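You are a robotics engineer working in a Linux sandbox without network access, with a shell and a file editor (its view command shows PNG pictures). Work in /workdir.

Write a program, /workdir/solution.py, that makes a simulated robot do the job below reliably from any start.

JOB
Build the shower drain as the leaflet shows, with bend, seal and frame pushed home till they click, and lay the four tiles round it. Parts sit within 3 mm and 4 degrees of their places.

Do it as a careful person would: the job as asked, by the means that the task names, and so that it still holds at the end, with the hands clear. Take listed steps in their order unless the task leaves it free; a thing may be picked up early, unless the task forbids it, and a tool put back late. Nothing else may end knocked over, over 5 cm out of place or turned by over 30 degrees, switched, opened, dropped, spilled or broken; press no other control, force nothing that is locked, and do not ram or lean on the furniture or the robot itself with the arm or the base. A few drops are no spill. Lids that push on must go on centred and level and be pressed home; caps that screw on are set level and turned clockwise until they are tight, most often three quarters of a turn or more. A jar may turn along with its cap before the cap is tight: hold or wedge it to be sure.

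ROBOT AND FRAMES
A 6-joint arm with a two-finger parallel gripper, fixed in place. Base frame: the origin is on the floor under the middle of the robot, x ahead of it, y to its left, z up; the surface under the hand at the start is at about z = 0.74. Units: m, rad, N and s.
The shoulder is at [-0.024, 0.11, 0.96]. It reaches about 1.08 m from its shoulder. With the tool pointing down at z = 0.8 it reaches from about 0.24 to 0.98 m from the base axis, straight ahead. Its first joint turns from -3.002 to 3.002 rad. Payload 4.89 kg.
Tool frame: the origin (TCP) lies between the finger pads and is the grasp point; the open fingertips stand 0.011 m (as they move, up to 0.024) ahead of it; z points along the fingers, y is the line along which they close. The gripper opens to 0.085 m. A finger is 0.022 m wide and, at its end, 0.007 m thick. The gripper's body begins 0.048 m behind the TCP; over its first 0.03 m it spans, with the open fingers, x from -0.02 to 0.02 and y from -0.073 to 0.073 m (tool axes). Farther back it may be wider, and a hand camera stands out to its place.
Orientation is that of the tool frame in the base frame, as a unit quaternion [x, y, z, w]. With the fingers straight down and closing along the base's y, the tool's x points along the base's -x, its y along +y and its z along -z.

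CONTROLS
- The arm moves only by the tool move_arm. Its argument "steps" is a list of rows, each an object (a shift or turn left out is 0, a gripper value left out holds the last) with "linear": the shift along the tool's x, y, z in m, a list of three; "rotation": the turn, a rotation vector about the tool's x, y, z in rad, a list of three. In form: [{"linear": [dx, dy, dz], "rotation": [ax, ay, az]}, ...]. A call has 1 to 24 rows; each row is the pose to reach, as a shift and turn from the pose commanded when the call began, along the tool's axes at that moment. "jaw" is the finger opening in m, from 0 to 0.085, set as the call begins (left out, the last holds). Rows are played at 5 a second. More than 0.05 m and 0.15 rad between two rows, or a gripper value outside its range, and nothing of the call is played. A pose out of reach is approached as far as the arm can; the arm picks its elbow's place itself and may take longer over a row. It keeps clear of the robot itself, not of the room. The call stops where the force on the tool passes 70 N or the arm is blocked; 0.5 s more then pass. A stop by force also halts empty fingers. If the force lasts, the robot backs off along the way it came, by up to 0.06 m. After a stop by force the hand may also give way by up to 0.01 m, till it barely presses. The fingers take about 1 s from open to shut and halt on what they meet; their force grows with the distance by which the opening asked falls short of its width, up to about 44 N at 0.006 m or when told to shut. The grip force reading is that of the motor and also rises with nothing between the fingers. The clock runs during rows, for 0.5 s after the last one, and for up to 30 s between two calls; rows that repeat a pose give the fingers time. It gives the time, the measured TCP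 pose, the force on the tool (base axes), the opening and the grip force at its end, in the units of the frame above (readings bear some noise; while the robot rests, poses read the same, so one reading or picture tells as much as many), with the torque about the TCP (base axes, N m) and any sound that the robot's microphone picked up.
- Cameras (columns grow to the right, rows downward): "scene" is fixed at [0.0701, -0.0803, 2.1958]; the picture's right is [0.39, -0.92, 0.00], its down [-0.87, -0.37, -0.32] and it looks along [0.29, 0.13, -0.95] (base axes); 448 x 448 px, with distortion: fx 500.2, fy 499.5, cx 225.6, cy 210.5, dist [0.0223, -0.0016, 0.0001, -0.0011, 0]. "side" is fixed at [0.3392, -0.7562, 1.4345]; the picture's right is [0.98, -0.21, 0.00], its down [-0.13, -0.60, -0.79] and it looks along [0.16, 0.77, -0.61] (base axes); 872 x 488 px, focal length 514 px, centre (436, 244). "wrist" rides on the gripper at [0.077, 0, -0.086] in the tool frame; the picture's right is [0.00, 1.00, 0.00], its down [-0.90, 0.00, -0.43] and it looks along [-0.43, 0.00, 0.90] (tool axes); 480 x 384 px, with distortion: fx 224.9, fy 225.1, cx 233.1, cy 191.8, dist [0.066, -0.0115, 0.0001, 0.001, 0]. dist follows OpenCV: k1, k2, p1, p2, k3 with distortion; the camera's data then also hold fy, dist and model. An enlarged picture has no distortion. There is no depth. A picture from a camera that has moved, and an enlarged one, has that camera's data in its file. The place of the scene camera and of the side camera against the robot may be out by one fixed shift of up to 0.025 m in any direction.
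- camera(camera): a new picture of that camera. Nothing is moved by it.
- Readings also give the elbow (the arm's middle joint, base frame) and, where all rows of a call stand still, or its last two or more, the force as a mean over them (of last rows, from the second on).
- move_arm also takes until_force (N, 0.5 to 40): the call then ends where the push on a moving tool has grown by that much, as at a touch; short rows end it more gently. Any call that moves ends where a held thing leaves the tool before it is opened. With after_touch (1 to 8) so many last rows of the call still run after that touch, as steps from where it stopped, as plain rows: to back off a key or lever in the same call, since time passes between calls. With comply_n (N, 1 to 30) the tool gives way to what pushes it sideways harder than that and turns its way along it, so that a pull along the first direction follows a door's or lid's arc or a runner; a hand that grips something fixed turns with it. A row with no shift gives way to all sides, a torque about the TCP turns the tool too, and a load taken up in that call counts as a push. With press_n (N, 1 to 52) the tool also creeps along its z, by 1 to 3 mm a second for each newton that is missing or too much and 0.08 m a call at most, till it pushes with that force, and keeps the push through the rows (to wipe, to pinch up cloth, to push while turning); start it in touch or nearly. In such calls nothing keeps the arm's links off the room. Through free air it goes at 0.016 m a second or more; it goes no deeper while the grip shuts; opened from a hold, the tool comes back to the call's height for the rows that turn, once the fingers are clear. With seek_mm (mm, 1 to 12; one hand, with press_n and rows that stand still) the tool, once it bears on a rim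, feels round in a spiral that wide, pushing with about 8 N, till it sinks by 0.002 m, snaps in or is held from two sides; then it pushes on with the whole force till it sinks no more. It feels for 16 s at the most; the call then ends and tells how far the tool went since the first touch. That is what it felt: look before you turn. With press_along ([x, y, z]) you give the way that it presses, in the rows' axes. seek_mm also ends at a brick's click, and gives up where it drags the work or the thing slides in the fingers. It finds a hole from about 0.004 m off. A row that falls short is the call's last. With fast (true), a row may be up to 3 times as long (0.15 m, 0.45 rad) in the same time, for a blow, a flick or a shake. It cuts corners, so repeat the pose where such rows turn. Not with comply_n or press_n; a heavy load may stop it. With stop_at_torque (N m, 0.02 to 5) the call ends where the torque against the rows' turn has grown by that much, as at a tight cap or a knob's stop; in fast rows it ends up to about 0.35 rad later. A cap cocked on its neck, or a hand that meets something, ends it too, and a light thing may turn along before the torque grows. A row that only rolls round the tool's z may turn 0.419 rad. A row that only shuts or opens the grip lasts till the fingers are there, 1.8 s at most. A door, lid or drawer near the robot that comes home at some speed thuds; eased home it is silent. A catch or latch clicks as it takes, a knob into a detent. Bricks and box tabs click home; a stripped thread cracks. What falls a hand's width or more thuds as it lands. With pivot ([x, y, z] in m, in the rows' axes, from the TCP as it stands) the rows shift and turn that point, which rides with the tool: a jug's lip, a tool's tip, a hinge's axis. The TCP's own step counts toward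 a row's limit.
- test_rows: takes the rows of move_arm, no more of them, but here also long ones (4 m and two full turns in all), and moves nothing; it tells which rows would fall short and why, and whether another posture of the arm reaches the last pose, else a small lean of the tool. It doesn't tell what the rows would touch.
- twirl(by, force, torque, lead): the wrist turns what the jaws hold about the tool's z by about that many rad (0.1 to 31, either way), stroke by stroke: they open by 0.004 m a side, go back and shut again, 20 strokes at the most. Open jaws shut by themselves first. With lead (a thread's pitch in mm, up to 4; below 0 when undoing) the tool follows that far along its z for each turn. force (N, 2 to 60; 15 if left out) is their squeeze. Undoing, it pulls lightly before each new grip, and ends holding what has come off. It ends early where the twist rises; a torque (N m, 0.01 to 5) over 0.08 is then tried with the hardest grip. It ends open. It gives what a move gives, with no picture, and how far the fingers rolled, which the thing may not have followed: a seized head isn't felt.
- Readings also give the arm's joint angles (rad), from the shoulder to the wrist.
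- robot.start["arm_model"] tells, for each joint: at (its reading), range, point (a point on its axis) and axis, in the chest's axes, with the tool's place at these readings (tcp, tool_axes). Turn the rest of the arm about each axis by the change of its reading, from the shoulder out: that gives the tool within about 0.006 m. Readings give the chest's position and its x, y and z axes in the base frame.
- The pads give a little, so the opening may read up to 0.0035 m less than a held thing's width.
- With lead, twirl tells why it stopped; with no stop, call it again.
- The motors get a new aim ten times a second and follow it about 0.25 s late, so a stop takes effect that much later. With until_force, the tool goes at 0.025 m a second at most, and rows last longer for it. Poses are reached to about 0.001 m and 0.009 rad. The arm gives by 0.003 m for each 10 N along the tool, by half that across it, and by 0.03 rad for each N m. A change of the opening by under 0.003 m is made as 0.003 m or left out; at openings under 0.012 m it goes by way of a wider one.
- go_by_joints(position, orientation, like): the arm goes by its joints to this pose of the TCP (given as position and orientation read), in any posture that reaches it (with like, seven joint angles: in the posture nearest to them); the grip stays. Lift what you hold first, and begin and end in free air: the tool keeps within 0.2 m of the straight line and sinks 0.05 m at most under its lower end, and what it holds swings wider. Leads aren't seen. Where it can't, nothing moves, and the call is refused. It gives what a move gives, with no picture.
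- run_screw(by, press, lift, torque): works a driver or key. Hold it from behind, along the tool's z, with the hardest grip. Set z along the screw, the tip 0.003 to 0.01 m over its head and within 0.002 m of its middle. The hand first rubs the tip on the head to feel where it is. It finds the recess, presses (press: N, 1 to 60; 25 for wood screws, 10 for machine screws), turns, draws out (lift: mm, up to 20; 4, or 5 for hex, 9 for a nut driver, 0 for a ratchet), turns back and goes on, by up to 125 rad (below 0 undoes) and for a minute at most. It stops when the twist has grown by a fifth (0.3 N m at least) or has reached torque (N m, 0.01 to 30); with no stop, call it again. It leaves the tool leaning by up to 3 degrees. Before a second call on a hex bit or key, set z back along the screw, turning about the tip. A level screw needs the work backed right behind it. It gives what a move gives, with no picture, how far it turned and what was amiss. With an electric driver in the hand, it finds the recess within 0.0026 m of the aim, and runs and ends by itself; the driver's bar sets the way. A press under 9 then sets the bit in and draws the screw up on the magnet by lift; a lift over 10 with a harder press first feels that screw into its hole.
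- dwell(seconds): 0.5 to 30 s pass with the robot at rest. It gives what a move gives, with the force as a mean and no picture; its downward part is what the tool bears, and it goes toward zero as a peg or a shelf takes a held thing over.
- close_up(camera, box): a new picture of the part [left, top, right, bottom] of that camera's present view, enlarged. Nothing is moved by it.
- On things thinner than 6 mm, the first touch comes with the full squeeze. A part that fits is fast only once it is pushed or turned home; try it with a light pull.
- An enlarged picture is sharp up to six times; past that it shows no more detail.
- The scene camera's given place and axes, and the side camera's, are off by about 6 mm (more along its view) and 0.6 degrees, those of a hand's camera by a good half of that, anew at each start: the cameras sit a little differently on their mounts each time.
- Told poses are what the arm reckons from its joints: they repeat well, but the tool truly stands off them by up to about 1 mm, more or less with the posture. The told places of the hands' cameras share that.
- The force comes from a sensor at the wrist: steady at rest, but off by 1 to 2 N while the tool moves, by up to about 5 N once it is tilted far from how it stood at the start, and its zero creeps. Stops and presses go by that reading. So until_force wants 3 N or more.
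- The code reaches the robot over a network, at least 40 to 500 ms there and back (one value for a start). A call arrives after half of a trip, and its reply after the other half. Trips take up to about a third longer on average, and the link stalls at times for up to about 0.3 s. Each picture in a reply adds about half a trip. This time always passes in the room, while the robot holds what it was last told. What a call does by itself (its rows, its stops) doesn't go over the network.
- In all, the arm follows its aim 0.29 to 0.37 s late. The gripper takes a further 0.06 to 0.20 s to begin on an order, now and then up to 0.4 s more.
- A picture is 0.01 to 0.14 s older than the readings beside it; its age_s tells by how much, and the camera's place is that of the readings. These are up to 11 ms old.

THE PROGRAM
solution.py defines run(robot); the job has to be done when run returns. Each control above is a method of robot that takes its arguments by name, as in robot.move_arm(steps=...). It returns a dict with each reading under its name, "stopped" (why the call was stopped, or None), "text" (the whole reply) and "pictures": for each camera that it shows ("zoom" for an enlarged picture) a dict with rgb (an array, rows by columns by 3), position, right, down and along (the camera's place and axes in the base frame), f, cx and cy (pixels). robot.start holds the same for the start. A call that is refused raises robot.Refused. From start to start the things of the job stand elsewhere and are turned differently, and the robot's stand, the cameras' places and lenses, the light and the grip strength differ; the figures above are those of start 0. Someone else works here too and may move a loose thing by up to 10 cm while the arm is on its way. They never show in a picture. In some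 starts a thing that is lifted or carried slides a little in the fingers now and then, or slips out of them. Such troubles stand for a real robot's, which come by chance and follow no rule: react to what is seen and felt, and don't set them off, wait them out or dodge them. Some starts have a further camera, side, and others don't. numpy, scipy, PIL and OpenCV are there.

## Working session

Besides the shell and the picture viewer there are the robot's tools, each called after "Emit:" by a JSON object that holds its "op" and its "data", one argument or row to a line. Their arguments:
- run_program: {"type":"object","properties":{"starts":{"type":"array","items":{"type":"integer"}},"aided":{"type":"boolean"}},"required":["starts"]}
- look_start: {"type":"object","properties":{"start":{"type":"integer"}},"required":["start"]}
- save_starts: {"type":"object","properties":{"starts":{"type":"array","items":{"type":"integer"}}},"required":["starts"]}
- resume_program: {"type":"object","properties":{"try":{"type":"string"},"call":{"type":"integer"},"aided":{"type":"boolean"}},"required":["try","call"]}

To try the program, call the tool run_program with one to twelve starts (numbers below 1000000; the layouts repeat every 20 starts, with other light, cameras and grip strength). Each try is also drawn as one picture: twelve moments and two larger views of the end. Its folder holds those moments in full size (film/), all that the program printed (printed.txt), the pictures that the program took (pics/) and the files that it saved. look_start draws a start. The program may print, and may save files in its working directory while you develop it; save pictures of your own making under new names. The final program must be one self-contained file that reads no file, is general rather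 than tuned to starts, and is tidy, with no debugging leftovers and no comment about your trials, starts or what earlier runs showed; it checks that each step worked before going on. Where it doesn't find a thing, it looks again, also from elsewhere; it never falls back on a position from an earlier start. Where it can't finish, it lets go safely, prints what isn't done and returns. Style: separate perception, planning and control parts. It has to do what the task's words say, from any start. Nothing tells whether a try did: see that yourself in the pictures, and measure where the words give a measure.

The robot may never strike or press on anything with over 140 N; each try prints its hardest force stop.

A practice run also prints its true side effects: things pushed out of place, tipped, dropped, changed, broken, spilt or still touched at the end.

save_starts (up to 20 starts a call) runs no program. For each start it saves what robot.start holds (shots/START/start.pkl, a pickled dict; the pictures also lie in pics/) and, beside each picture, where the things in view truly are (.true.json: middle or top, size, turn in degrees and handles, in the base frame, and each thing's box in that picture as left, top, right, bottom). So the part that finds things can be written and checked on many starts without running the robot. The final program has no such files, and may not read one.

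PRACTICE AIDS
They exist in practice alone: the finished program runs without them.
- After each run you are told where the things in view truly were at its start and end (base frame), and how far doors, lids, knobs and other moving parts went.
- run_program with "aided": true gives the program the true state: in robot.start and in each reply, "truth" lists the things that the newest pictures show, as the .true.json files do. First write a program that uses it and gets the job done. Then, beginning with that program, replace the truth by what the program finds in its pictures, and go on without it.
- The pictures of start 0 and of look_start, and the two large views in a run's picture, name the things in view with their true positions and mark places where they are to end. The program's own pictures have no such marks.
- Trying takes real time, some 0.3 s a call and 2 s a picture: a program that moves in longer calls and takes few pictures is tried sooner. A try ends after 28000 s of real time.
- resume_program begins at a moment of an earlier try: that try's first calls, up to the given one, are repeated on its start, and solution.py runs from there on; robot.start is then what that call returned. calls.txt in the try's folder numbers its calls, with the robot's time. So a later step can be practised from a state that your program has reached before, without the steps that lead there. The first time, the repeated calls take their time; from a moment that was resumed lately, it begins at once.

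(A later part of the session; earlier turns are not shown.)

```bash
cd /workdir && ls -la . src src_v1 tools && cat build.sh && wc -l src/*.py
```

```text
.:
total 124
drwxr-xr-x 10 agent agent  4096 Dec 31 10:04 .
drwxr-xr-x 22 root  root   4096 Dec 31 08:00 ..
-rwxr-xr-x  1 agent agent   226 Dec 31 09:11 build.sh
drwxr-xr-x  2 agent agent  4096 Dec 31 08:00 pics
drwxr-xr-x 27 agent agent  4096 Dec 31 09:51 runs
drwxr-xr-x 22 agent agent  4096 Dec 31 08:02 shots
-rw-r--r--  1 agent agent 73192 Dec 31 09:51 solution.py
drwxr-xr-x  2 agent agent  4096 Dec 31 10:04 src
drwxr-xr-x  2 agent agent  4096 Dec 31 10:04 src_v1
drwxr-xr-x  3 agent agent  4096 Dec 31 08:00 start0
drwxr-xr-x  2 agent agent  4096 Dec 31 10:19 tmp
drwxr-xr-x  2 agent agent  4096 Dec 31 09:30 tools

src:
total 104
drwxr-xr-x  2 agent agent  4096 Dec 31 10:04 .
drwxr-xr-x 10 agent agent  4096 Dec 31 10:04 ..
-rw-r--r--  1 agent agent  2295 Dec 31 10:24 00_head.py
-rw-r--r--  1 agent agent 12049 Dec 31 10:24 10_shapes.py
-rw-r--r--  1 agent agent  5012 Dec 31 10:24 15_kit.py
-rw-r--r--  1 agent agent 13143 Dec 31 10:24 20_see.py
-rw-r--r--  1 agent agent  6254 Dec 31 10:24 25_find.py
-rw-r--r--  1 agent agent 18246 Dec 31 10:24 30_plan.py
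-rw-r--r--  1 agent agent  4929 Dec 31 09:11 40_arm.py
-rw-r--r--  1 agent agent 18422 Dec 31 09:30 50_job.py

src_v1:
total 92
drwxr-xr-x  2 agent agent  4096 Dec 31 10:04 .
drwxr-xr-x 10 agent agent  4096 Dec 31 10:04 ..
-rw-r--r--  1 agent agent  2098 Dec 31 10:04 00_head.py
-rw-r--r--  1 agent agent  9463 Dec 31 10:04 10_shapes.py
-rw-r--r--  1 agent agent  3717 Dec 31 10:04 15_kit.py
-rw-r--r--  1 agent agent 12810 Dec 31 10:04 20_see.py
-rw-r--r--  1 agent agent  4965 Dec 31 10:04 25_find.py
-rw-r--r--  1 agent agent  9162 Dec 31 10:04 30_plan.py
-rw-r--r--  1 agent agent  4929 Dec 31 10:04 40_arm.py
-rw-r--r--  1 agent agent 18422 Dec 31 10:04 50_job.py

tools:
total 48
drwxr-xr-x  2 agent agent 4096 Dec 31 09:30 .
drwxr-xr-x 10 agent agent 4096 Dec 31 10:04 ..
-rw-r--r--  1 agent agent 2009 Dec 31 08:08 base.py
-rw-r--r--  1 agent agent 1647 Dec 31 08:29 base2.py
-rw-r--r--  1 agent agent 1039 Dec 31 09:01 dev.py
-rw-r--r--  1 agent agent  131 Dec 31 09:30 ed.py
-rw-r--r--  1 agent agent 1166 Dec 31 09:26 lg.py
-rw-r--r--  1 agent agent  711 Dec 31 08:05 mont.py
-rw-r--r--  1 agent agent 4598 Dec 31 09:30 tail.py
-rw-r--r--  1 agent agent 1918 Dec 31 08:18 vis.py
-rw-r--r--  1 agent agent  416 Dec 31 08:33 zooms.py
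#!/bin/bash
cd /workdir
if [ "$1" = final ]; then cat src/*.py > solution.py; else cat src/*.py tools/tail.py $1 > solution.py; fi
python3 -c "import ast;ast.parse(open('solution.py').read());exec(open('solution.py').read())"
   89 src/00_head.py
  256 src/10_shapes.py
  108 src/15_kit.py
  253 src/20_see.py
  129 src/25_find.py
  355 src/30_plan.py
  110 src/40_arm.py
  388 src/50_job.py
 1688 total
```

```bash
cd /workdir && cat src/00_head.py src/10_shapes.py src/15_kit.py
```

```text
"""Builds the shower drain of the leaflet and lays the four tiles round it.

The file has five parts: geometry (what the kit looks like), perception (where things are in the
hand camera's pictures), planning (where to grip and to go), control (moving the arm) and the
job itself. Lengths are in metres, angles in radians, and poses are 4 x 4 matrices.
"""
from dataclasses import dataclass, field
from itertools import product

import cv2
import numpy as np
from numpy.linalg import inv, norm
from scipy import ndimage
from scipy.optimize import least_squares
from scipy.spatial import KDTree
from scipy.spatial.transform import Rotation

# ======================================================================================
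# Geometry
# ======================================================================================

X, Y, Z = np.eye(3)
ORIGIN = np.zeros(3)
QUARTER = np.pi / 2


def shift(x=0.0, y=0.0, z=0.0):
    pose = np.eye(4)
    pose[:3, 3] = x, y, z
    return pose


def turn(vector):
    pose = np.eye(4)
    pose[:3, :3] = cv2.Rodrigues(np.asarray(vector, float))[0]
    return pose


def spin(angle):
    return turn(Z * angle)


def place(pose, points):
    return np.asarray(points) @ pose[:3, :3].T + pose[:3, 3]


def rotation_vector(pose):
    return Rotation.from_matrix(pose[:3, :3]).as_rotvec()


def turned_about(point, vector):
    """The motion that turns by a rotation vector about a point."""
    return shift(*point) @ turn(vector) @ shift(*-np.asarray(point))


def heading(pose):
    return np.arctan2(pose[1, 0] - pose[0, 1], pose[0, 0] + pose[1, 1])


def tilt(pose):
    return np.arccos(np.clip(pose[2, 2], -1, 1))


def wrap(angle, period=2 * np.pi):
    return (angle + period / 2) % period - period / 2


def unit(vectors):
    return vectors / np.maximum(norm(vectors, axis=-1, keepdims=True), 1e-12)


def apart(a, b):
    """The level distance between two poses."""
    return norm(a[:2, 3] - b[:2, 3])


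def pointing_down(position, yaw, pitch=0.0):
    """A tool pose with the fingers down and the hand camera looking towards yaw; pitch lifts the camera."""
    return shift(*position) @ spin(yaw) @ turn(Y * (np.pi + pitch))


def yaw_of(tool):
    return heading(tool @ turn(-np.pi * Y))


def lean_of(tool):
    return np.pi - tilt(tool)


def ring(radius, height, axis=Z, count=36):
    """Points in metres on a circle that is given in mm."""
    angle = np.linspace(0, 2 * np.pi, count, endpoint=False)[:, None]
    first = np.roll(axis, 1)
    spokes = np.cos(angle) * first + np.sin(angle) * np.cross(axis, first)
    return (radius * spokes + height * axis) / 1000


class Shape:
    """A rigid thing as the edges that it shows and the solids that hide them, given in mm.

    Edges within its outline count by crease_weight. Those of a drawn shape are dark lines.
    """

    def __init__(self, spacing, crease_weight=0.3, drawn=False):
        self.spacing, self.crease_weight, self.drawn = spacing, crease_weight, drawn
        self.points = np.zeros((0, 3))
        self.tangents = np.zeros((0, 3))
        self.skin = np.zeros((0, 3))  # where its colour is read
        self.hull = np.zeros((0, 3))  # points all over its surface
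        self.solids = []  # functions that tell which points lie inside
        self.flanks = []  # round walls, whose outline depends on the viewpoint

    def along(self, start, end):
        start, end = np.array(start, float), np.array(end, float)
        count = max(2, round(norm(end - start) / self.spacing))
        return (start + (np.arange(count)[:, None] + 0.5) / count * (end - start)) / 1000

    def add_edge(self, points, tangents):
        self.points = np.vstack([self.points, points])
        self.tangents = np.vstack([self.tangents, unit(np.broadcast_to(tangents, points.shape))])

    def line(self, start, end):
        self.add_edge(self.along(start, end), np.subtract(end, start))

    def rectangle(self, x0, x1, y0, y1, z):
        corners = [(x0, y0, z), (x1, y0, z), (x1, y1, z), (x0, y1, z)]
        for k in range(4):
            self.line(corners[k - 1], corners[k])

    def circles(self, *rims, axis=Z):
        for radius, height in rims:
            points = ring(radius, height, axis, round(2 * np.pi * radius / self.spacing))
            self.add_edge(points, np.cross(axis, points))

    def box(self, xs, ys, zs, bore=0.0):
        low, high = np.sort([xs, ys, zs]).T / 1000

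        def inside(points):
            return ((points > low) & (points < high)).all(-1) & (norm(points[..., :2], axis=-1) >= bore / 1000)
        self.solids.append(inside)
        ticks = [np.linspace(a, b, 2 + int((b - a) / 0.007)) for a, b in zip(low, high)]
        grid = np.stack(np.meshgrid(*ticks), -1).reshape(-1, 3)
        outer = ((grid == low) | (grid == high)).any(1) & (norm(grid[:, :2], axis=1) >= bore / 1000)
        self.hull = np.vstack([self.hull, grid[outer]])

    def lathe(self, *profile, axis=Z):
        """A turned solid; its profile of (radius, height) runs upward on the outside."""
        profile = np.array(profile, float)
        origin = np.array([0, profile[:, 1].min() - 1])
        corners = np.round((profile - origin) * 10).astype(np.int32)
        section = cv2.fillPoly(np.zeros(corners.max(0)[::-1] + 10, np.uint8), [corners], 1)
        section = cv2.erode(section, np.ones((3, 3))).T > 0

        def inside(points):
            height = points @ axis
            radius = np.sqrt(np.maximum((points * points).sum(-1) - height * height, 0))
            return section[np.minimum(10000 * radius, len(section) - 1).astype(int),
                           np.clip(10000 * height - 10 * origin[1], 0, section.shape[1] - 1).astype(int)]
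        self.solids.append(inside)
        for start, end in zip(profile, np.roll(profile, -1, axis=0)):
            for radius, height in np.linspace(start, end, 1 + int(norm(end - start) / 8), endpoint=False):
                self.hull = np.vstack([self.hull, ring(radius, height, axis, 4 * (2 + int(radius / 5)))])
            if start[0] == end[0] and end[1] > start[1] + 5:
                self.flanks.append((start[0] / 1000, self.along(start[1] * axis, end[1] * axis), axis))

    def hose(self, radius, spine):
        balls = spine[::4] / 1000
        self.flanks.append((radius / 1000, spine / 1000, unit(np.gradient(spine, axis=0))))
        self.solids.append(lambda points: (norm(points[..., None, :] - balls, axis=-1) < 0.00099 * radius).any(-1))
        self.hull = np.vstack([self.hull] + [centre + ring(radius, 0, axis, 16) for centre in balls for axis in (X, Y, Z)])

    def contains(self, points):
        return np.any([np.zeros(points.shape[:-1], bool)] + [inside(points) for inside in self.solids], axis=0)

    def meets(self, points, ways):
        """Which of the rays from the points (own axes) run into the thing."""
        return self.contains(points + 0.0006 * np.arange(1, 46)[:, None, None] ** 1.35 * unit(ways)).any(0)

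    def hides(self, points, eye):
        return self.meets(points, eye - points)

    def edges_seen_from(self, eye):
        """The points, tangents and weights of all edges and outlines in sight of an eye (own axes)."""
        points, tangents = [self.points], [self.tangents]
        for radius, spine, axis in self.flanks:
            across = np.cross(axis, np.cross(eye - spine, axis))
            cosine = radius / np.maximum(norm(across, axis=1, keepdims=True), radius)
            sideways = cosine[:, 0] < 0.7
            for side in (-1, 1):
                aside = side * np.sqrt(1 - cosine ** 2) * np.cross(axis, unit(across))
                points.append((spine + radius * (cosine * unit(across) + aside))[sideways])
                tangents.append(np.broadcast_to(axis, spine.shape)[sideways])
        points, tangents = np.vstack(points), np.vstack(tangents)
        seen = ~self.hides(points, eye)
        points, tangents = points[seen], tangents[seen]
        return points, tangents, np.where(self.meets(points, points - eye), self.crease_weight, 1.0)


def board_shape():
    """The floor piece: origin in the middle of its top, x along the outlet; edges are its tile marks."""
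    shape = Shape(5, 1.0, drawn=True)
    for k in range(4):
        shape.line(*place(spin(k * QUARTER), [(104.3, -101, 0), (104.3, 101, 0)]))
        shape.line(*place(spin(k * QUARTER), [(52.1, -47, 0), (52.1, 47, 0)]))
    shape.box((-120, 120), (-120, 120), (-12, 0), bore=44)
    shape.box((-120, 120), (-140, 140), (-82, -74))
    for side in (-1, 1):
        shape.box((-118, 118), (side * 85, side * 115), (-74, -12))
    shape.lathe((0, -70), (37, -70), (45, -12), (45, 0), (42, 0), (40.4, -2), (40.4, -12), (33.2, -12),
                (33.2, -66), (0, -66))
    shape.flanks.clear()
    shape.skin = ring(88, 0)
    return shape


def outlet_shape():
    """The outlet pipe, along x."""
    shape = Shape(2)
    shape.lathe((16, 122), (20, 122), (20, 158), (19, 160), (16, 160), axis=X)
    shape.circles((19, 160), axis=X)
    shape.skin = shape.along((135, 0, 20.1), (155, 0, 20.1))
    return shape


def bend_shape():
    """Origin where the pipe axes meet; the socket along -x goes on the outlet, the other is along y."""
    shape = Shape(2)
    for axis in (-X, Y):
        shape.lathe((0, 20), (20, 20), (20, 27), (25, 29.5), (25, 60), (20.5, 60), (20.5, 29), (0, 29), axis=axis)
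        shape.circles((25, 29.5), (25, 60), (20.5, 60), axis=axis)
        shape.skin = np.vstack([shape.skin, ring(25.3, 45, axis)])
    arc = np.linspace(0, QUARTER, 29)[:, None]
    shape.hose(20, 18 * ((np.sin(arc) - 1) * X + (1 - np.cos(arc)) * Y))
    return shape


def seal_shape():
    shape = Shape(3, 0.1)
    profile = [(32.6, 0), (38.4, 0), (39.9, 1.5), (39.9, 12), (34, 12), (32.5, 10.5)]
    shape.lathe(*profile)
    shape.circles(*profile)
    shape.skin = np.vstack([ring(36.5, 12), ring(35.5, 0)])
    return shape


def frame_shape():
    shape = Shape(3, 0.6)
    shape.lathe((28.2, 0.8), (30, 0), (32, 2), (32, 30), (42.8, 30), (42.8, 32.3), (29.4, 32.3), (27.9, 30.8))
    shape.box((-50, 50), (-50, 50), (30, 32.2), bore=40)
    for side in (-1, 1):
        shape.box((side * 47.5, side * 50), (-50, 50), (30, 40))
        shape.box((-50, 50), (side * 47.5, side * 50), (30, 40))
    shape.rectangle(-49.9, 49.9, -49.9, 49.9, 40)
    shape.rectangle(-50, 50, -50, 50, 30)
    shape.circles((42.8, 32.3), (27.9, 30.8), (28.2, 0.8), (32, 2), (32.1, 29.9))
    shape.skin = np.vstack([ring(36, 32.3), ring(29.5, 0), ring(32.1, 18)])
    return shape


def cup_shape():
    shape = Shape(2)
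    shape.lathe((0, 0), (22.5, 0), (25, 2.5), (25, 41.7), (27.4, 42), (27.4, 45), (22, 45), (22, 4), (5, 4),
                (5, 65), (0, 65))
    shape.circles((27.4, 45), (27.4, 42), (22, 45), (25, 2.5), (22.5, 0))
    shape.skin = np.vstack([ring(24.7, 45), ring(25.2, 20), ring(15, 0)])
    return shape


def dip_tube_shape():
    shape = Shape(2)
    shape.lathe((14.5, 0), (16.4, 0), (17, 0.6), (17, 35), (27.3, 35), (27.3, 42), (18.4, 42), (14.5, 38))
    shape.circles((27.3, 42), (27.3, 35), (14.4, 38), (17, 0.6), (14.5, 0.3))
    shape.skin = np.vstack([ring(22, 42), ring(17.1, 14), ring(23, 35)])
    return shape


def sieve_shape():
    shape = Shape(2)
    shape.lathe((7, 0), (27, 0), (27, 3), (9.3, 3), (9.3, 12), (5.7, 12), (5.7, 1.5))
    shape.circles((27, 3), (27, 0), (9.3, 12), (5.7, 12), (5.7, 1.5))
    shape.skin = np.vstack([ring(18, 3), ring(18, 0)])
    return shape


def grate_shape():
    """The two finger windows lie side by side along x."""
    shape = Shape(4, 0.6)
    shape.box((-6, 6), (-16, 16), (0, 5))
    shape.rectangle(-46.8, 46.8, -46.8, 46.8, 5)
    for side in (-1, 1):
        shape.box((-47, 47), (side * 16, side * 47), (0, 5))
        shape.box((side * 26, side * 47), (-16, 16), (0, 5))
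        shape.rectangle(side * 6, side * 26, -16, 16, 5)
        shape.rectangle(side * 34, side * 38, -16, 16, 5)
        for x in range(-36, 37, 9):
            shape.line((x - 2, side * 23, 5), (x - 2, side * 39, 5))
            shape.line((x + 2, side * 23, 5), (x + 2, side * 39, 5))
    shape.skin = shape.along((-40, 19, 5), (40, 19, 5))
    return shape


def tile_shape(inset=0.0):
    """The long side lies along x; the colour of the face ends by inset short of the sides."""
    shape = Shape(3)
    shape.box((-76.3, 76.3), (-24.8, 24.8), (0, 10 - 4 * inset))
    shape.box((inset - 76.3, 76.3 - inset), (inset - 24.8, 24.8 - inset), (5, 10))
    shape.rectangle(-76.3, 76.3, -24.8, 24.8, 0)
    shape.rectangle(inset - 76.3, 76.3 - inset, inset - 24.8, 24.8 - inset, 10)
    shape.skin = np.vstack([shape.along((-68, 0, height), (68, 0, height)) for height in (0, 10)])
    return shape


def fingertip_lead(opening):
    """How far the fingertips stand ahead of the TCP; the finger links swing on an arc."""
    return np.sqrt(0.0572 ** 2 - (opening / 2 - 0.006) ** 2) - 0.033


def finger_boxes(opening):
    """Both fingers with their links as boxes (low corner, high corner) in the tool's axes."""
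    half, tip = opening / 2, fingertip_lead(opening)
    one_side = np.array([[[-0.011, half, tip - 0.008], [0.011, half + 0.0075, tip]],
                         [[-0.011, half, tip - 0.036], [0.011, half + 0.013, tip - 0.008]],
                         [[-0.015, half, tip - 0.056], [0.015, half + 0.034, tip - 0.036]],
                         [[-0.020, half, -0.06], [0.020, min(half + 0.055, 0.075), tip - 0.056]],
                         [[-0.020, 0.0, -0.06], [0.020, half, -0.047]]])
    return np.vstack([one_side, np.sort(one_side * [1, -1, 1], axis=1)])


def hand_boxes(opening):
    """The whole hand: fingers, knuckles, body, plug and camera."""
    return np.vstack([finger_boxes(opening), [[[-0.022, -0.075, -0.105], [0.022, 0.075, -0.06]],
                                              [[-0.042, -0.05, -0.33], [0.042, 0.05, -0.095]],
                                              [[-0.057, -0.02, -0.13], [-0.03, 0.02, -0.084]],
                                              [[0.04, -0.02, -0.13], [0.1, 0.02, -0.078]]]])


def corners_of(boxes):
    return np.vstack([boxes[:, ends, [0, 1, 2]] for ends in product((0, 1), repeat=3)])


def lowest_of(boxes, tool):
    """The height of the lowest corner of boxes that ride with the tool."""
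    return tool[2, 3] + (boxes * tool[2, :3]).min(1).sum(1).min()


@dataclass(eq=False)
class Pinch:
    """A place on a part where the fingers can hold it."""
    pose: np.ndarray  # in the part's axes; the fingers close along its y
    width: float  # what the opening reads when the part is held
    depth: float  # how far the fingertips reach past it
    fits: bool  # whether the part can go to its seat when held there from straight above

    @property
    def opening(self):
        return self.width + (0.012 if self.fits else 0.016)


def pinches(centre, width, depth, turns=(0.0,), rolls=(0.0,), fits=False):
    """Pinches (in mm), spun about the part's axis by the turns and about their own x by the rolls."""
    return [Pinch(spin(angle) @ shift(*np.divide(centre, 1000)) @ turn(roll * X), width / 1000, depth / 1000, fits)
            for angle, roll in product(turns, rolls)]


ANY = (-np.inf, np.inf)


@dataclass(eq=False)
class Kind:
    name: str
    shape: Shape
    period: float  # the spin after which it looks the same; 0 if it is round
    pinches: list
    tint: tuple = ANY  # the range of its blueness, against that of the floor piece
    back_tint: tuple = None  # the same for its underside, if that differs
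    shade: tuple = ANY  # the range of its brightness, against that of the picture
    stands_on: tuple = (0.0,)  # the heights over the bench at which it may be laid out
    reversible: bool = False  # whether it is the same when turned over
    snaps: bool = False

    @property
    def middle(self):
        return (self.shape.hull.min(0) + self.shape.hull.max(0)) / 2

    @property
    def radius(self):
        return norm(self.shape.hull - self.middle, axis=1).max()

    def resting(self, level, attitude=np.eye(4)):
        """The pose in which it lies, in this attitude, on a surface at this level."""
        return shift(z=level - place(attitude, self.shape.hull)[:, 2].min()) @ attitude

    def spins(self):
        """The spins about its own axis that leave it as it is."""
        return np.arange(0, 2 * np.pi - 1e-6, self.period or np.pi / 12)

    def attitudes(self):
        """The ways in which it may lie after a fall, evenly spread."""
        return [turn(lean * Y) @ spin(angle)
                for lean in np.arange(7 if self.reversible else 13) * np.pi / 12
                for angle in np.linspace(0, self.period, max(1, 2 * round(1.5 * self.period * np.sin(lean))),
                                         endpoint=False)]


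ROUND = np.arange(24) * np.pi / 12
HALF_ROUND = ROUND[:12]
TILE_PINCHES = [pinch for x in (0, -15, 15, -35, 35, -55, 55) for pinch in pinches((x, 0, 7), 50, 5.7, fits=abs(x) < 20)]
BISCUIT = (-0.6, -0.24)

BEND = Kind('bend', bend_shape(), 2 * np.pi,
            pinches((-44, 0, 0), 50, 14, fits=True) + pinches((-44, 0, 0), 50, 12, (0, -QUARTER), HALF_ROUND[::2]),
            tint=(-0.25, 0.25), shade=(0.3, 1.7), reversible=True, snaps=True)
SEAL = Kind('seal', seal_shape(), 0, pinches((0, 35.3, 9), 9, 6.5, ROUND, fits=True),
            shade=(0, 0.62), snaps=True)
FRAME = Kind('frame', frame_shape(), QUARTER,
             pinches((0, 38, 28), 23.6, 8, ROUND[::6], fits=True) + pinches((0, 0, 12), 64, 6, HALF_ROUND),
             tint=(-0.35, 0.35), shade=(0, 1.2), snaps=True)
CUP = Kind('trap cup', cup_shape(), 0,
           pinches((0, 0, 58), 10, 11.5, HALF_ROUND, fits=True) + pinches((0, 0, 22), 52, 8, HALF_ROUND),
           tint=(-0.42, 0.25), shade=(0.7, np.inf))
DIP_TUBE = Kind('dip tube', dip_tube_shape(), 0,
                pinches((0, 0, 38.5), 54.5, 10, HALF_ROUND, fits=True) + pinches((0, 0, 14), 34, 8, HALF_ROUND),
                tint=(0.3, np.inf))
SIEVE = Kind('sieve', sieve_shape(), 0,
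             pinches((0, 0, 9), 18.6, 5, HALF_ROUND, fits=True) + pinches((0, 0, 1.5), 54, 8, HALF_ROUND),
             tint=(-np.inf, -0.8))
GRATE = Kind('grate', grate_shape(), np.pi, pinches((0, 0, 3), 12, 3.8, [QUARTER], fits=True),
             stands_on=(0.018, 0.0), reversible=True)
BLUE_TILE = Kind('blue tile', tile_shape(0.25), np.pi, TILE_PINCHES, (0.1, np.inf), BISCUIT, (0.3, np.inf))
WHITE_TILE = Kind('white tile', tile_shape(), np.pi, TILE_PINCHES, (-0.24, 0.1), BISCUIT, (0.7, np.inf))
TILE = Kind('tile', tile_shape(), np.pi, TILE_PINCHES, (-0.3, np.inf), BISCUIT, (0.4, np.inf))
TILES = (BLUE_TILE, WHITE_TILE)

BOARD, OUTLET = board_shape(), outlet_shape()
BENCH_LEVEL = 0.74
BOARD_HEIGHT = 0.082
OUTLET_PLACE = shift(z=-0.046)
TILE_PLACE = shift(0.078, -0.0265) @ spin(QUARTER)

# The leaflet's steps in their order, each with the part's place in the floor piece's axes.
LEAFLET = [(BEND, shift(0.1945) @ OUTLET_PLACE),
           (SEAL, shift(z=-0.012)),
           (FRAME, shift(z=-0.030)),
           (CUP, shift(z=-0.062)),
           (DIP_TUBE, shift(z=-0.051)),
           (SIEVE, shift(z=-0.009)),
           (GRATE, shift(z=0.005)),
           (BLUE_TILE, spin(QUARTER) @ TILE_PLACE),
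           (BLUE_TILE, spin(-QUARTER) @ TILE_PLACE),
           (WHITE_TILE, TILE_PLACE),
           (WHITE_TILE, spin(np.pi) @ TILE_PLACE)]
```

```bash
cd /workdir && cat src/20_see.py src/25_find.py
```

```text
# ======================================================================================
# Perception
# ======================================================================================

class View:
    """A picture with its camera. The mount error is shared by all views of the hand camera."""

    def __init__(self, picture, mount_error, tool=None, opening=0.0):
        self.rgb = np.asarray(picture['rgb'], np.float32)
        self.size = np.array(self.rgb.shape[1::-1])
        self.focal = np.array([picture['f'], picture.get('fy', picture['f'])])
        self.centre = np.array([picture['cx'], picture['cy']]) - 0.5
        self.dist = np.array(picture.get('dist', np.zeros(5)), float)
        axes = np.column_stack([picture['right'], picture['down'], picture['along']])
        self.told = shift(*picture['position']) @ turn(Rotation.from_matrix(axes).as_rotvec())
        self.mount_error = mount_error
        self.tool = tool
        self.brightness = np.median(self.rgb[:self.size[1] * 3 // 5:4, ::4])
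        self.blocked = np.zeros(self.rgb.shape[:2], np.uint8)
        if tool is not None:
            self.block_fingers(opening)

    @property
    def pose(self):
        return self.told @ shift(*self.mount_error[:3]) @ turn(self.mount_error[3:])

    @property
    def eye(self):
        return self.pose[:3, 3]

    def block_fingers(self, opening):
        margin = 0.001 if self.mount_error.any() else 0.005
        for box in finger_boxes(opening) + [[-margin], [margin]]:
            pixels = self.project(place(self.tool, corners_of(box[None])))
            cv2.fillConvexPoly(self.blocked, cv2.convexHull(pixels.round().astype(np.int32)), 1)

    def project(self, points):
        pose = self.pose
        local = (points - pose[:3, 3]) @ pose[:3, :3]
        x, y = np.moveaxis(local[..., :2] / np.maximum(local[..., 2:], 0.01), -1, 0)
        k1, k2, p1, p2, k3 = self.dist
        square = np.minimum(x * x + y * y, 3)
        gain = 1 + square * (k1 + square * (k2 + square * k3))
        bent = np.stack([x * gain + 2 * p1 * x * y + p2 * (square + 2 * x * x),
                         y * gain + 2 * p2 * x * y + p1 * (square + 2 * y * y)], -1)
        return self.centre + self.focal * bent

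    def shows(self, pixels):
        within = ((pixels > 3) & (pixels < self.size - 4)).all(-1)
        index = np.clip(pixels, 0, self.size - 1).astype(int)
        return within & (self.blocked[index[..., 1], index[..., 0]] == 0)

    def sample(self, pixels):
        pixels = np.clip(pixels, -1, self.size).astype(np.float32)
        return cv2.remap(self.rgb, pixels, None, cv2.INTER_LINEAR, borderMode=cv2.BORDER_REPLICATE)

    def scale_at(self, point):
        """Pixels per metre."""
        return self.focal[0] / norm(point - self.eye)

    def from_above(self, xs, ys, height):
        """The picture laid on a level plane (indexed by x, then y), and where it is valid."""
        pixels = self.project(np.stack(np.meshgrid(xs, ys, [height], indexing='ij'), -1)[:, :, 0])
        return self.sample(pixels), self.shows(pixels)

    def sees(self, points, screens):
        """Which points lie in the picture and behind none of the screens (each a shape and its pose)."""
        seen = self.shows(self.project(points))
        for shape, pose in screens:
            seen &= ~shape.hides(place(inv(pose), points), place(inv(pose), self.eye))
        return seen

    def colours(self, shape, pose, screens=()):
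        """The colours of a thing's skin, as far as it is in sight."""
        skin = place(pose, shape.skin)
        pixels = self.project(skin[self.sees(skin, [(shape, pose), *screens])])
        return self.sample(pixels[None])[0] if len(pixels) else np.zeros((0, 3))


def blueness(colours):
    return np.log((colours[..., 2] + 4) / (colours[..., 0] + 4))


class EdgeMatch:
    """A shape's edge points in one view, each with the picture's edges found across it."""

    FAR = 30.0

    def __init__(self, view, shape, pose, reach, screens=()):
        self.view = view
        points, tangents, weights = shape.edges_seen_from(place(inv(pose), view.eye))
        seen = view.sees(place(pose, points), screens)
        self.in_sight = seen.mean() if len(seen) else 0.0
        self.points, self.weights = points[seen], weights[seen]
        self.pixels = view.project(place(pose, self.points))
        self.ways = unit(view.project(place(pose, self.points + 1e-4 * tangents[seen])) - self.pixels)
        self.normals = self.ways[:, ::-1] * [-1, 1]
        self.scale = view.scale_at(pose[:3, 3])
        self.reach = max(2.5, reach * self.scale)
        self.found = self.scan(shape.drawn) if seen.any() else np.zeros((0, 1))

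    def scan(self, drawn):
        """The offsets in pixels of the strongest steps (or dark lines) along each normal."""
        offsets = np.arange(-self.reach - 3, self.reach + 3.1, 0.5)
        spots = self.pixels[:, None] + offsets[:, None] * self.normals[:, None]
        profile = sum(self.view.sample(spots + k * self.ways[:, None]) for k in (-1.5, -0.5, 0.5, 1.5)) / 4
        if drawn:
            strength = 4 * ndimage.gaussian_filter1d(profile.mean(2), 2, axis=1, order=2, truncate=6)
        else:
            strength = 2 * norm(ndimage.gaussian_filter1d(profile, 1.5, axis=1, order=1), axis=2) / np.sqrt(3)
        contrast = strength / (ndimage.gaussian_filter1d(profile.mean(2), 4, axis=1) + 25)
        before, here, after = strength[:, :-2], strength[:, 1:-1], strength[:, 2:]
        peak = (here > before) & (here >= after) & (np.abs(offsets[1:-1]) <= self.reach)
        merit = contrast[:, 1:-1] * peak
        peak &= (merit > (0.012 if drawn else 0.022)) & (merit > 0.2 * merit.max(1, keepdims=True))
        exact = offsets[1:-1] + 0.25 * (before - after) / np.minimum(before - 2 * here + after, -1e-6)
        best = np.argsort(-merit, axis=1)[:, :4]
        return np.take_along_axis(np.where(peak, exact, 1e3), best, axis=1)

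    def misses(self, pose):
        """How far, in pixels, each edge point lies from the nearest edge in the picture."""
        moved = ((self.view.project(place(pose, self.points)) - self.pixels) * self.normals).sum(1)
        gaps = moved[:, None] - self.found
        return np.clip(gaps[np.arange(len(gaps)), np.abs(gaps).argmin(1)], -self.FAR, self.FAR)

    def agrees(self, pose):
        return np.abs(self.misses(pose)) < max(0.9, 0.0005 * self.scale)


def support_of(matches, pose):
    """The share of the edges in sight that the pictures bear out."""
    total = sum(match.weights.sum() for match in matches)
    return sum(match.weights @ match.agrees(pose) for match in matches) / max(total, 1e-9)


@dataclass
class Sighting:
    pose: np.ndarray
    support: float
    in_sight: float  # the share of the edges that lie in the picture and clear of the fingers


def solve(matches, pose_of, spread, values):
    """The values, held to zero by their spread, whose pose lays the most edges on the pictures'."""
    gains = 0.5 * np.sqrt(np.concatenate([match.weights for match in matches]))

    def residuals(scaled, softness):
        pose = pose_of(scaled * spread)
        gaps = np.concatenate([match.misses(pose) for match in matches])
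        return np.concatenate([gains * gaps / np.hypot(gaps, softness), scaled])
    for share in (0.7, 0.3):
        values = least_squares(residuals, values / spread, args=[share * matches[0].reach], max_nfev=12).x * spread
    return values


LYING = np.array([0.01, 0.01, 0.0002, 1e-4, 1e-4, 0.1])
HELD_FAST = np.array([0.001, 0.0006, 0.0001, 0.015, 0.002, 0.015])
SLID = np.array([0.004, 0.0006, 0.004, 0.03, 0.1, 0.02])
LOOSE = np.array([0.005, 0.005, 0.005, 0.1, 0.1, 0.1])


def fit(views, shape, pose, spread=LYING, reach=0.004, screens=(), axes=np.eye(3)):
    """Moves a pose till the shape's edges lie on those in the pictures.

    The spread tells how far it may be off, as shifts along and turns about the axes.
    """
    middle = place(pose, shape.points.mean(0))

    def moved(change):
        return shift(*axes @ change[:3]) @ turned_about(middle, axes @ change[3:]) @ pose

    change = np.zeros(6)
    for span in (reach, reach / 2, 0.0008):
        matches = [EdgeMatch(view, shape, moved(change), span, screens) for view in views]
        if sum(len(match.points) for match in matches) < 12:
            return Sighting(pose, 0.0, 0.0)
        change = solve(matches, moved, spread, change)
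    return Sighting(moved(change), support_of(matches, moved(change)), np.mean([match.in_sight for match in matches]))


def calibrate(views, shape, pose):
    """Finds the hand camera's mount error (set in place) and the pose of a level, marked thing."""
    mount_error = views[0].mount_error
    spread = np.array([0.02, 0.02, 0.02, 0.05, 0.005, 0.005, 0.005, 0.01, 0.01, 0.01])

    def adopt(values):
        mount_error[:] = values[4:]
        return shift(*values[:3]) @ pose @ spin(values[3])

    values = np.r_[np.zeros(4), mount_error]
    for span in (0.014, 0.005, 0.002, 0.001):
        matches = [EdgeMatch(view, shape, adopt(values), span) for view in views]
        values = solve(matches, adopt, spread, values)
    found = adopt(values)
    return Sighting(found, min(support_of([match], found) for match in matches), 1.0)


class EdgeMap:
    """How strongly a picture, laid on a level plane, shows an edge of each direction."""

    DIRECTIONS = 12
    CELL = 48

    def __init__(self, view, middle, radius, height, step):
        self.view, self.height, self.step = view, height, step
        self.xs, self.ys = (np.arange(m - radius, m + radius, step) for m in middle[:2])
        fine = int(np.clip(np.ceil(step * view.scale_at(np.r_[middle[:2], height]) - 0.2), 1, 4))
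        within = (np.arange(fine) - (fine - 1) / 2) * step / fine
        picture, valid = view.from_above((self.xs[:, None] + within).ravel(),
                                         (self.ys[:, None] + within).ravel(), height)
        picture = np.log(cv2.resize(picture, (len(self.ys), len(self.xs)), interpolation=cv2.INTER_AREA) + 20)
        self.valid = ndimage.binary_erosion(valid[::fine, ::fine])
        dx, dy = (cv2.Sobel(picture, cv2.CV_32F, *order) / 8 for order in ((0, 1), (1, 0)))
        angles = np.arange(self.DIRECTIONS) * np.pi / self.DIRECTIONS
        across = np.array([norm(dy * np.float32(np.cos(a)) - dx * np.float32(np.sin(a)), axis=2) for a in angles])
        excess = np.maximum(across - 1.5 * np.roll(across, self.DIRECTIONS // 2, axis=0) - 0.015, 0)
        strength = np.where(self.valid, 255 * excess / (excess + 0.06), 40).astype(np.uint8)
        self.strength = strength // 2 + ndimage.maximum_filter(strength, (1, 3, 3)) // 2

    def search(self, shape, rest, period, count):
        """The best scores and poses of a shape that lies as in the pose rest, shifted and spun anyhow."""
        points, tangents, weights = shape.edges_seen_from(place(inv(rest), rest[:3, 3] + [0.02, 0.01, 3]))
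        thin = np.searchsorted(np.cumsum(weights), (np.arange(120) + 0.5) / 120 * weights.sum())
        rest = shift(*-place(rest, points).mean(0)[:2]) @ rest
        points, tangents = place(rest, points[thin]), tangents[thin] @ rest[:3, :3].T
        rise = points[:, 2:] - self.height
        extent = norm(points[:, :2], axis=1).max()
        yaws = np.linspace(0, period, max(1, round(period * extent / (2.2 * self.step))), endpoint=False)
        pad = int((extent + 3 * np.abs(rise).max()) / self.step) + 2
        padded = np.pad(self.strength, ((0, 0), (pad, pad + self.CELL), (pad, pad + self.CELL)))
        windows = np.lib.stride_tricks.sliding_window_view(padded, (self.CELL, self.CELL), axis=(1, 2))
        outlines = [place(spin(yaw), points)[:, :2] for yaw in yaws]
        angles = np.arctan2(tangents[:, 1], tangents[:, 0]) + yaws[:, None]
        layers = np.round(angles * self.DIRECTIONS / np.pi).astype(int) % self.DIRECTIONS
        score, best_yaw = np.zeros((2, len(self.xs) + self.CELL, len(self.ys) + self.CELL))
        eye = self.view.eye
        for i in range(0, len(self.xs), self.CELL):
            for j in range(0, len(self.ys), self.CELL):
                cell = np.s_[i:i + self.CELL, j:j + self.CELL]
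                if not self.valid[cell].any():
                    continue
                slant = ([self.xs[cell[0]].mean(), self.ys[cell[1]].mean()] - eye[:2]) / (eye[2] - self.height)
                sums = []
                for outline, layer in zip(outlines, layers):
                    at = np.round((outline + rise * np.clip(slant, -2, 2)) / self.step).astype(int) + pad
                    sums.append(windows[layer, at[:, 0] + i, at[:, 1] + j].sum(0, dtype=np.uint16))
                score[cell], best_yaw[cell] = np.max(sums, 0), yaws[np.argmax(sums, 0)]
        score = score[:len(self.xs), :len(self.ys)] * self.valid / (255 * len(points))
        peaks = np.argwhere((score == ndimage.maximum_filter(score, int(0.03 / self.step))) & (score > 0.2))
        peaks = sorted(map(tuple, peaks), key=lambda at: -score[at])[:count]
        return [(score[i, j], shift(self.xs[i], self.ys[j]) @ spin(best_yaw[i, j]) @ rest) for i, j in peaks]


def tint_of(view, kind, pose, board_tint):
    """A part's blueness; its bluest spots count, as glare pales the others."""
    colours = view.colours(kind.shape, pose)
    return np.percentile(blueness(colours), 75) - board_tint if len(colours) else -np.inf


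def looks_like(view, kind, pose, board_tint, screens=()):
    """Whether a good share of the spots where a part's skin would be have its colour."""
    colours = view.colours(kind.shape, pose, screens)
    if len(colours) < 4:
        return False
    low, high = kind.back_tint if kind.back_tint and place(inv(pose), view.eye)[2] < 0 else kind.tint
    dazzled = np.percentile(colours.max(1), 25) > 245 and low < 0 < high
    return (kind.shade[0] < np.median(colours) / view.brightness < kind.shade[1]
            and (dazzled or low < np.percentile(blueness(colours), 75) - board_tint < high))


def propose(view, kind, rests, middle, radius, board_tint, count):
    """Rough poses of a kind of part round a point, lying in one of the rests; the likeliest come first."""
    step = np.clip(radius / 80, 0.001, 0.0025)
    maps, scored = {}, []
    for rest in rests:
        height = round(place(rest, kind.shape.points)[:, 2].mean(), 2)
        if height not in maps:
            maps[height] = EdgeMap(view, middle, radius + kind.radius, height, step)
        period = kind.period if abs(rest[2, 2]) > 0.999 else 2 * np.pi
        scored += maps[height].search(kind.shape, rest, period, count)
    scored.sort(key=lambda entry: -entry[0])
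    return [pose for _, pose in scored if looks_like(view, kind, pose, board_tint)]


def detect(view, kind, rests, middle, radius, board_tint, count):
    """Sightings of a kind of part that stands upright round a point; the best comes first."""
    reach = np.clip(radius / 40, 0.002, 0.005)
    sightings = [fit([view], kind.shape, guess, LYING, reach)
                 for guess in propose(view, kind, rests, middle, radius, board_tint, count)]
    return sorted((found for found in sightings if found.in_sight > 0.6 and looks_like(view, kind, found.pose, board_tint)),
                  key=lambda found: -found.support)


def find_in_hand(view, kind, hold):
    """The sighting of a held part; it counts as having slid only if that fits clearly better."""
    tool = view.tool
    fast = fit([view], kind.shape, tool @ inv(hold), HELD_FAST, 0.002, axes=tool[:3, :3])
    best = fast
    for pitch, aside, down in product((0, 0.14, -0.14), (0, 0.005, -0.005), (0, 0.004, 0.008, 0.012, 0.016)):
        if best.support > 0.85:
            break
        guess = tool @ shift(aside, 0, down) @ turned_about(0.015 * Z, pitch * Y) @ inv(hold)
        found = fit([view], kind.shape, guess, SLID, 0.003, axes=tool[:3, :3])
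        if found.support > max(best.support, fast.support + 0.12):
            best = found
    return best


def detect_board(view):
    """The floor piece's pose but for quarter turns, or None."""
    level = BENCH_LEVEL + BOARD_HEIGHT
    outline = Shape(6)
    outline.rectangle(-120, 120, -120, 120, 0)
    outline.circle(45, 0)
    for guess in EdgeMap(view, view.eye, 0.5, level, 0.003).search(outline, shift(z=level), QUARTER, 3):
        rough = fit([view], outline, guess, LYING * [1, 1, 50, 1, 1, 1], 0.008)
        found = fit([view], BOARD, rough.pose, LYING * [1, 1, 50, 100, 100, 1], 0.005)
        if found.in_sight > 0.5 and found.support > 0.85 and rough.support > 0.6:
            return shift(*found.pose[:3, 3]) @ spin(heading(found.pose))
    return None


def turn_to_outlet(views, board, board_tint):
    """The floor piece's pose, turned by quarters so that its x runs along the outlet."""
    def evidence(pose):
        total = 0.0
        for view in views:
            pipe = pose @ OUTLET_PLACE
            match = EdgeMatch(view, OUTLET, pipe, 0.001, [(BOARD, pose)])
            colours = view.colours(OUTLET, pipe)
            if place(inv(pose), view.eye)[0] > 0.12 and len(match.points) > 20 and len(colours):
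                total = max(total, support_of([match], pipe) - abs(np.median(blueness(colours)) - board_tint))
        return total
    best = max((board @ spin(k * QUARTER) for k in range(4)), key=evidence)
    return best if evidence(best) > 0.4 else None


def bare_bench(views, xs, ys, level, board_tint):
    """For each point of a grid, how far it is from anything that does not look like bare wood."""
    votes = np.zeros((len(xs), len(ys)))
    for view in views:
        picture, valid = view.from_above(xs, ys, level)
        tint = blueness(picture) - board_tint
        near = np.hypot(xs[:, None] - view.eye[0], ys - view.eye[1]) < 0.4
        wood = (tint < -0.3) & (tint > -1.0) & (picture.mean(2) > 0.5 * view.brightness)
        votes += (valid & near) * np.where(wood, 1, -1)
    step = xs[1] - xs[0]
    spot = np.ones((int(0.018 / step),) * 2, bool)
    return ndimage.distance_transform_edt(ndimage.binary_closing(votes > 0, spot)) * step


class Eye:
    """The hand camera."""

    def __init__(self, robot, arm):
        self.robot, self.arm = robot, arm
        self.mount_error = np.zeros(6)
        self.lens = self.look()
        self.mount = inv(arm.pose) @ self.lens.told

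    def view(self, picture):
        return View(picture, self.mount_error, self.arm.pose, self.arm.opening)

    def look(self):
        return self.view(self.robot.camera(camera='wrist')['pictures']['wrist'])

    def zoom(self, points, margin):
        """An enlarged view that holds the points and a margin round them."""
        self.lens.told = self.arm.pose @ self.mount
        pixels = self.lens.project(points)
        full, extra = self.lens.size, margin * self.lens.scale_at(points.mean(0))
        low, high = np.clip([pixels.min(0) - extra, pixels.max(0) + extra], 0, full)
        size = full * np.clip(((high - low) / full).max(), 0.2, 0.95)
        corner = np.clip((low + high - size) / 2, 0, full - size)
        box = [int(round(value)) for value in (*corner, *(corner + size))]
        return self.view(self.robot.close_up(camera='wrist', box=box)['pictures']['zoom'])

    def standing_at(self, point, yaw, pitch):
        """The tool pose that brings the camera to a point."""
        return pointing_down(point, yaw, pitch) @ shift(*-self.mount[:3, 3])
```

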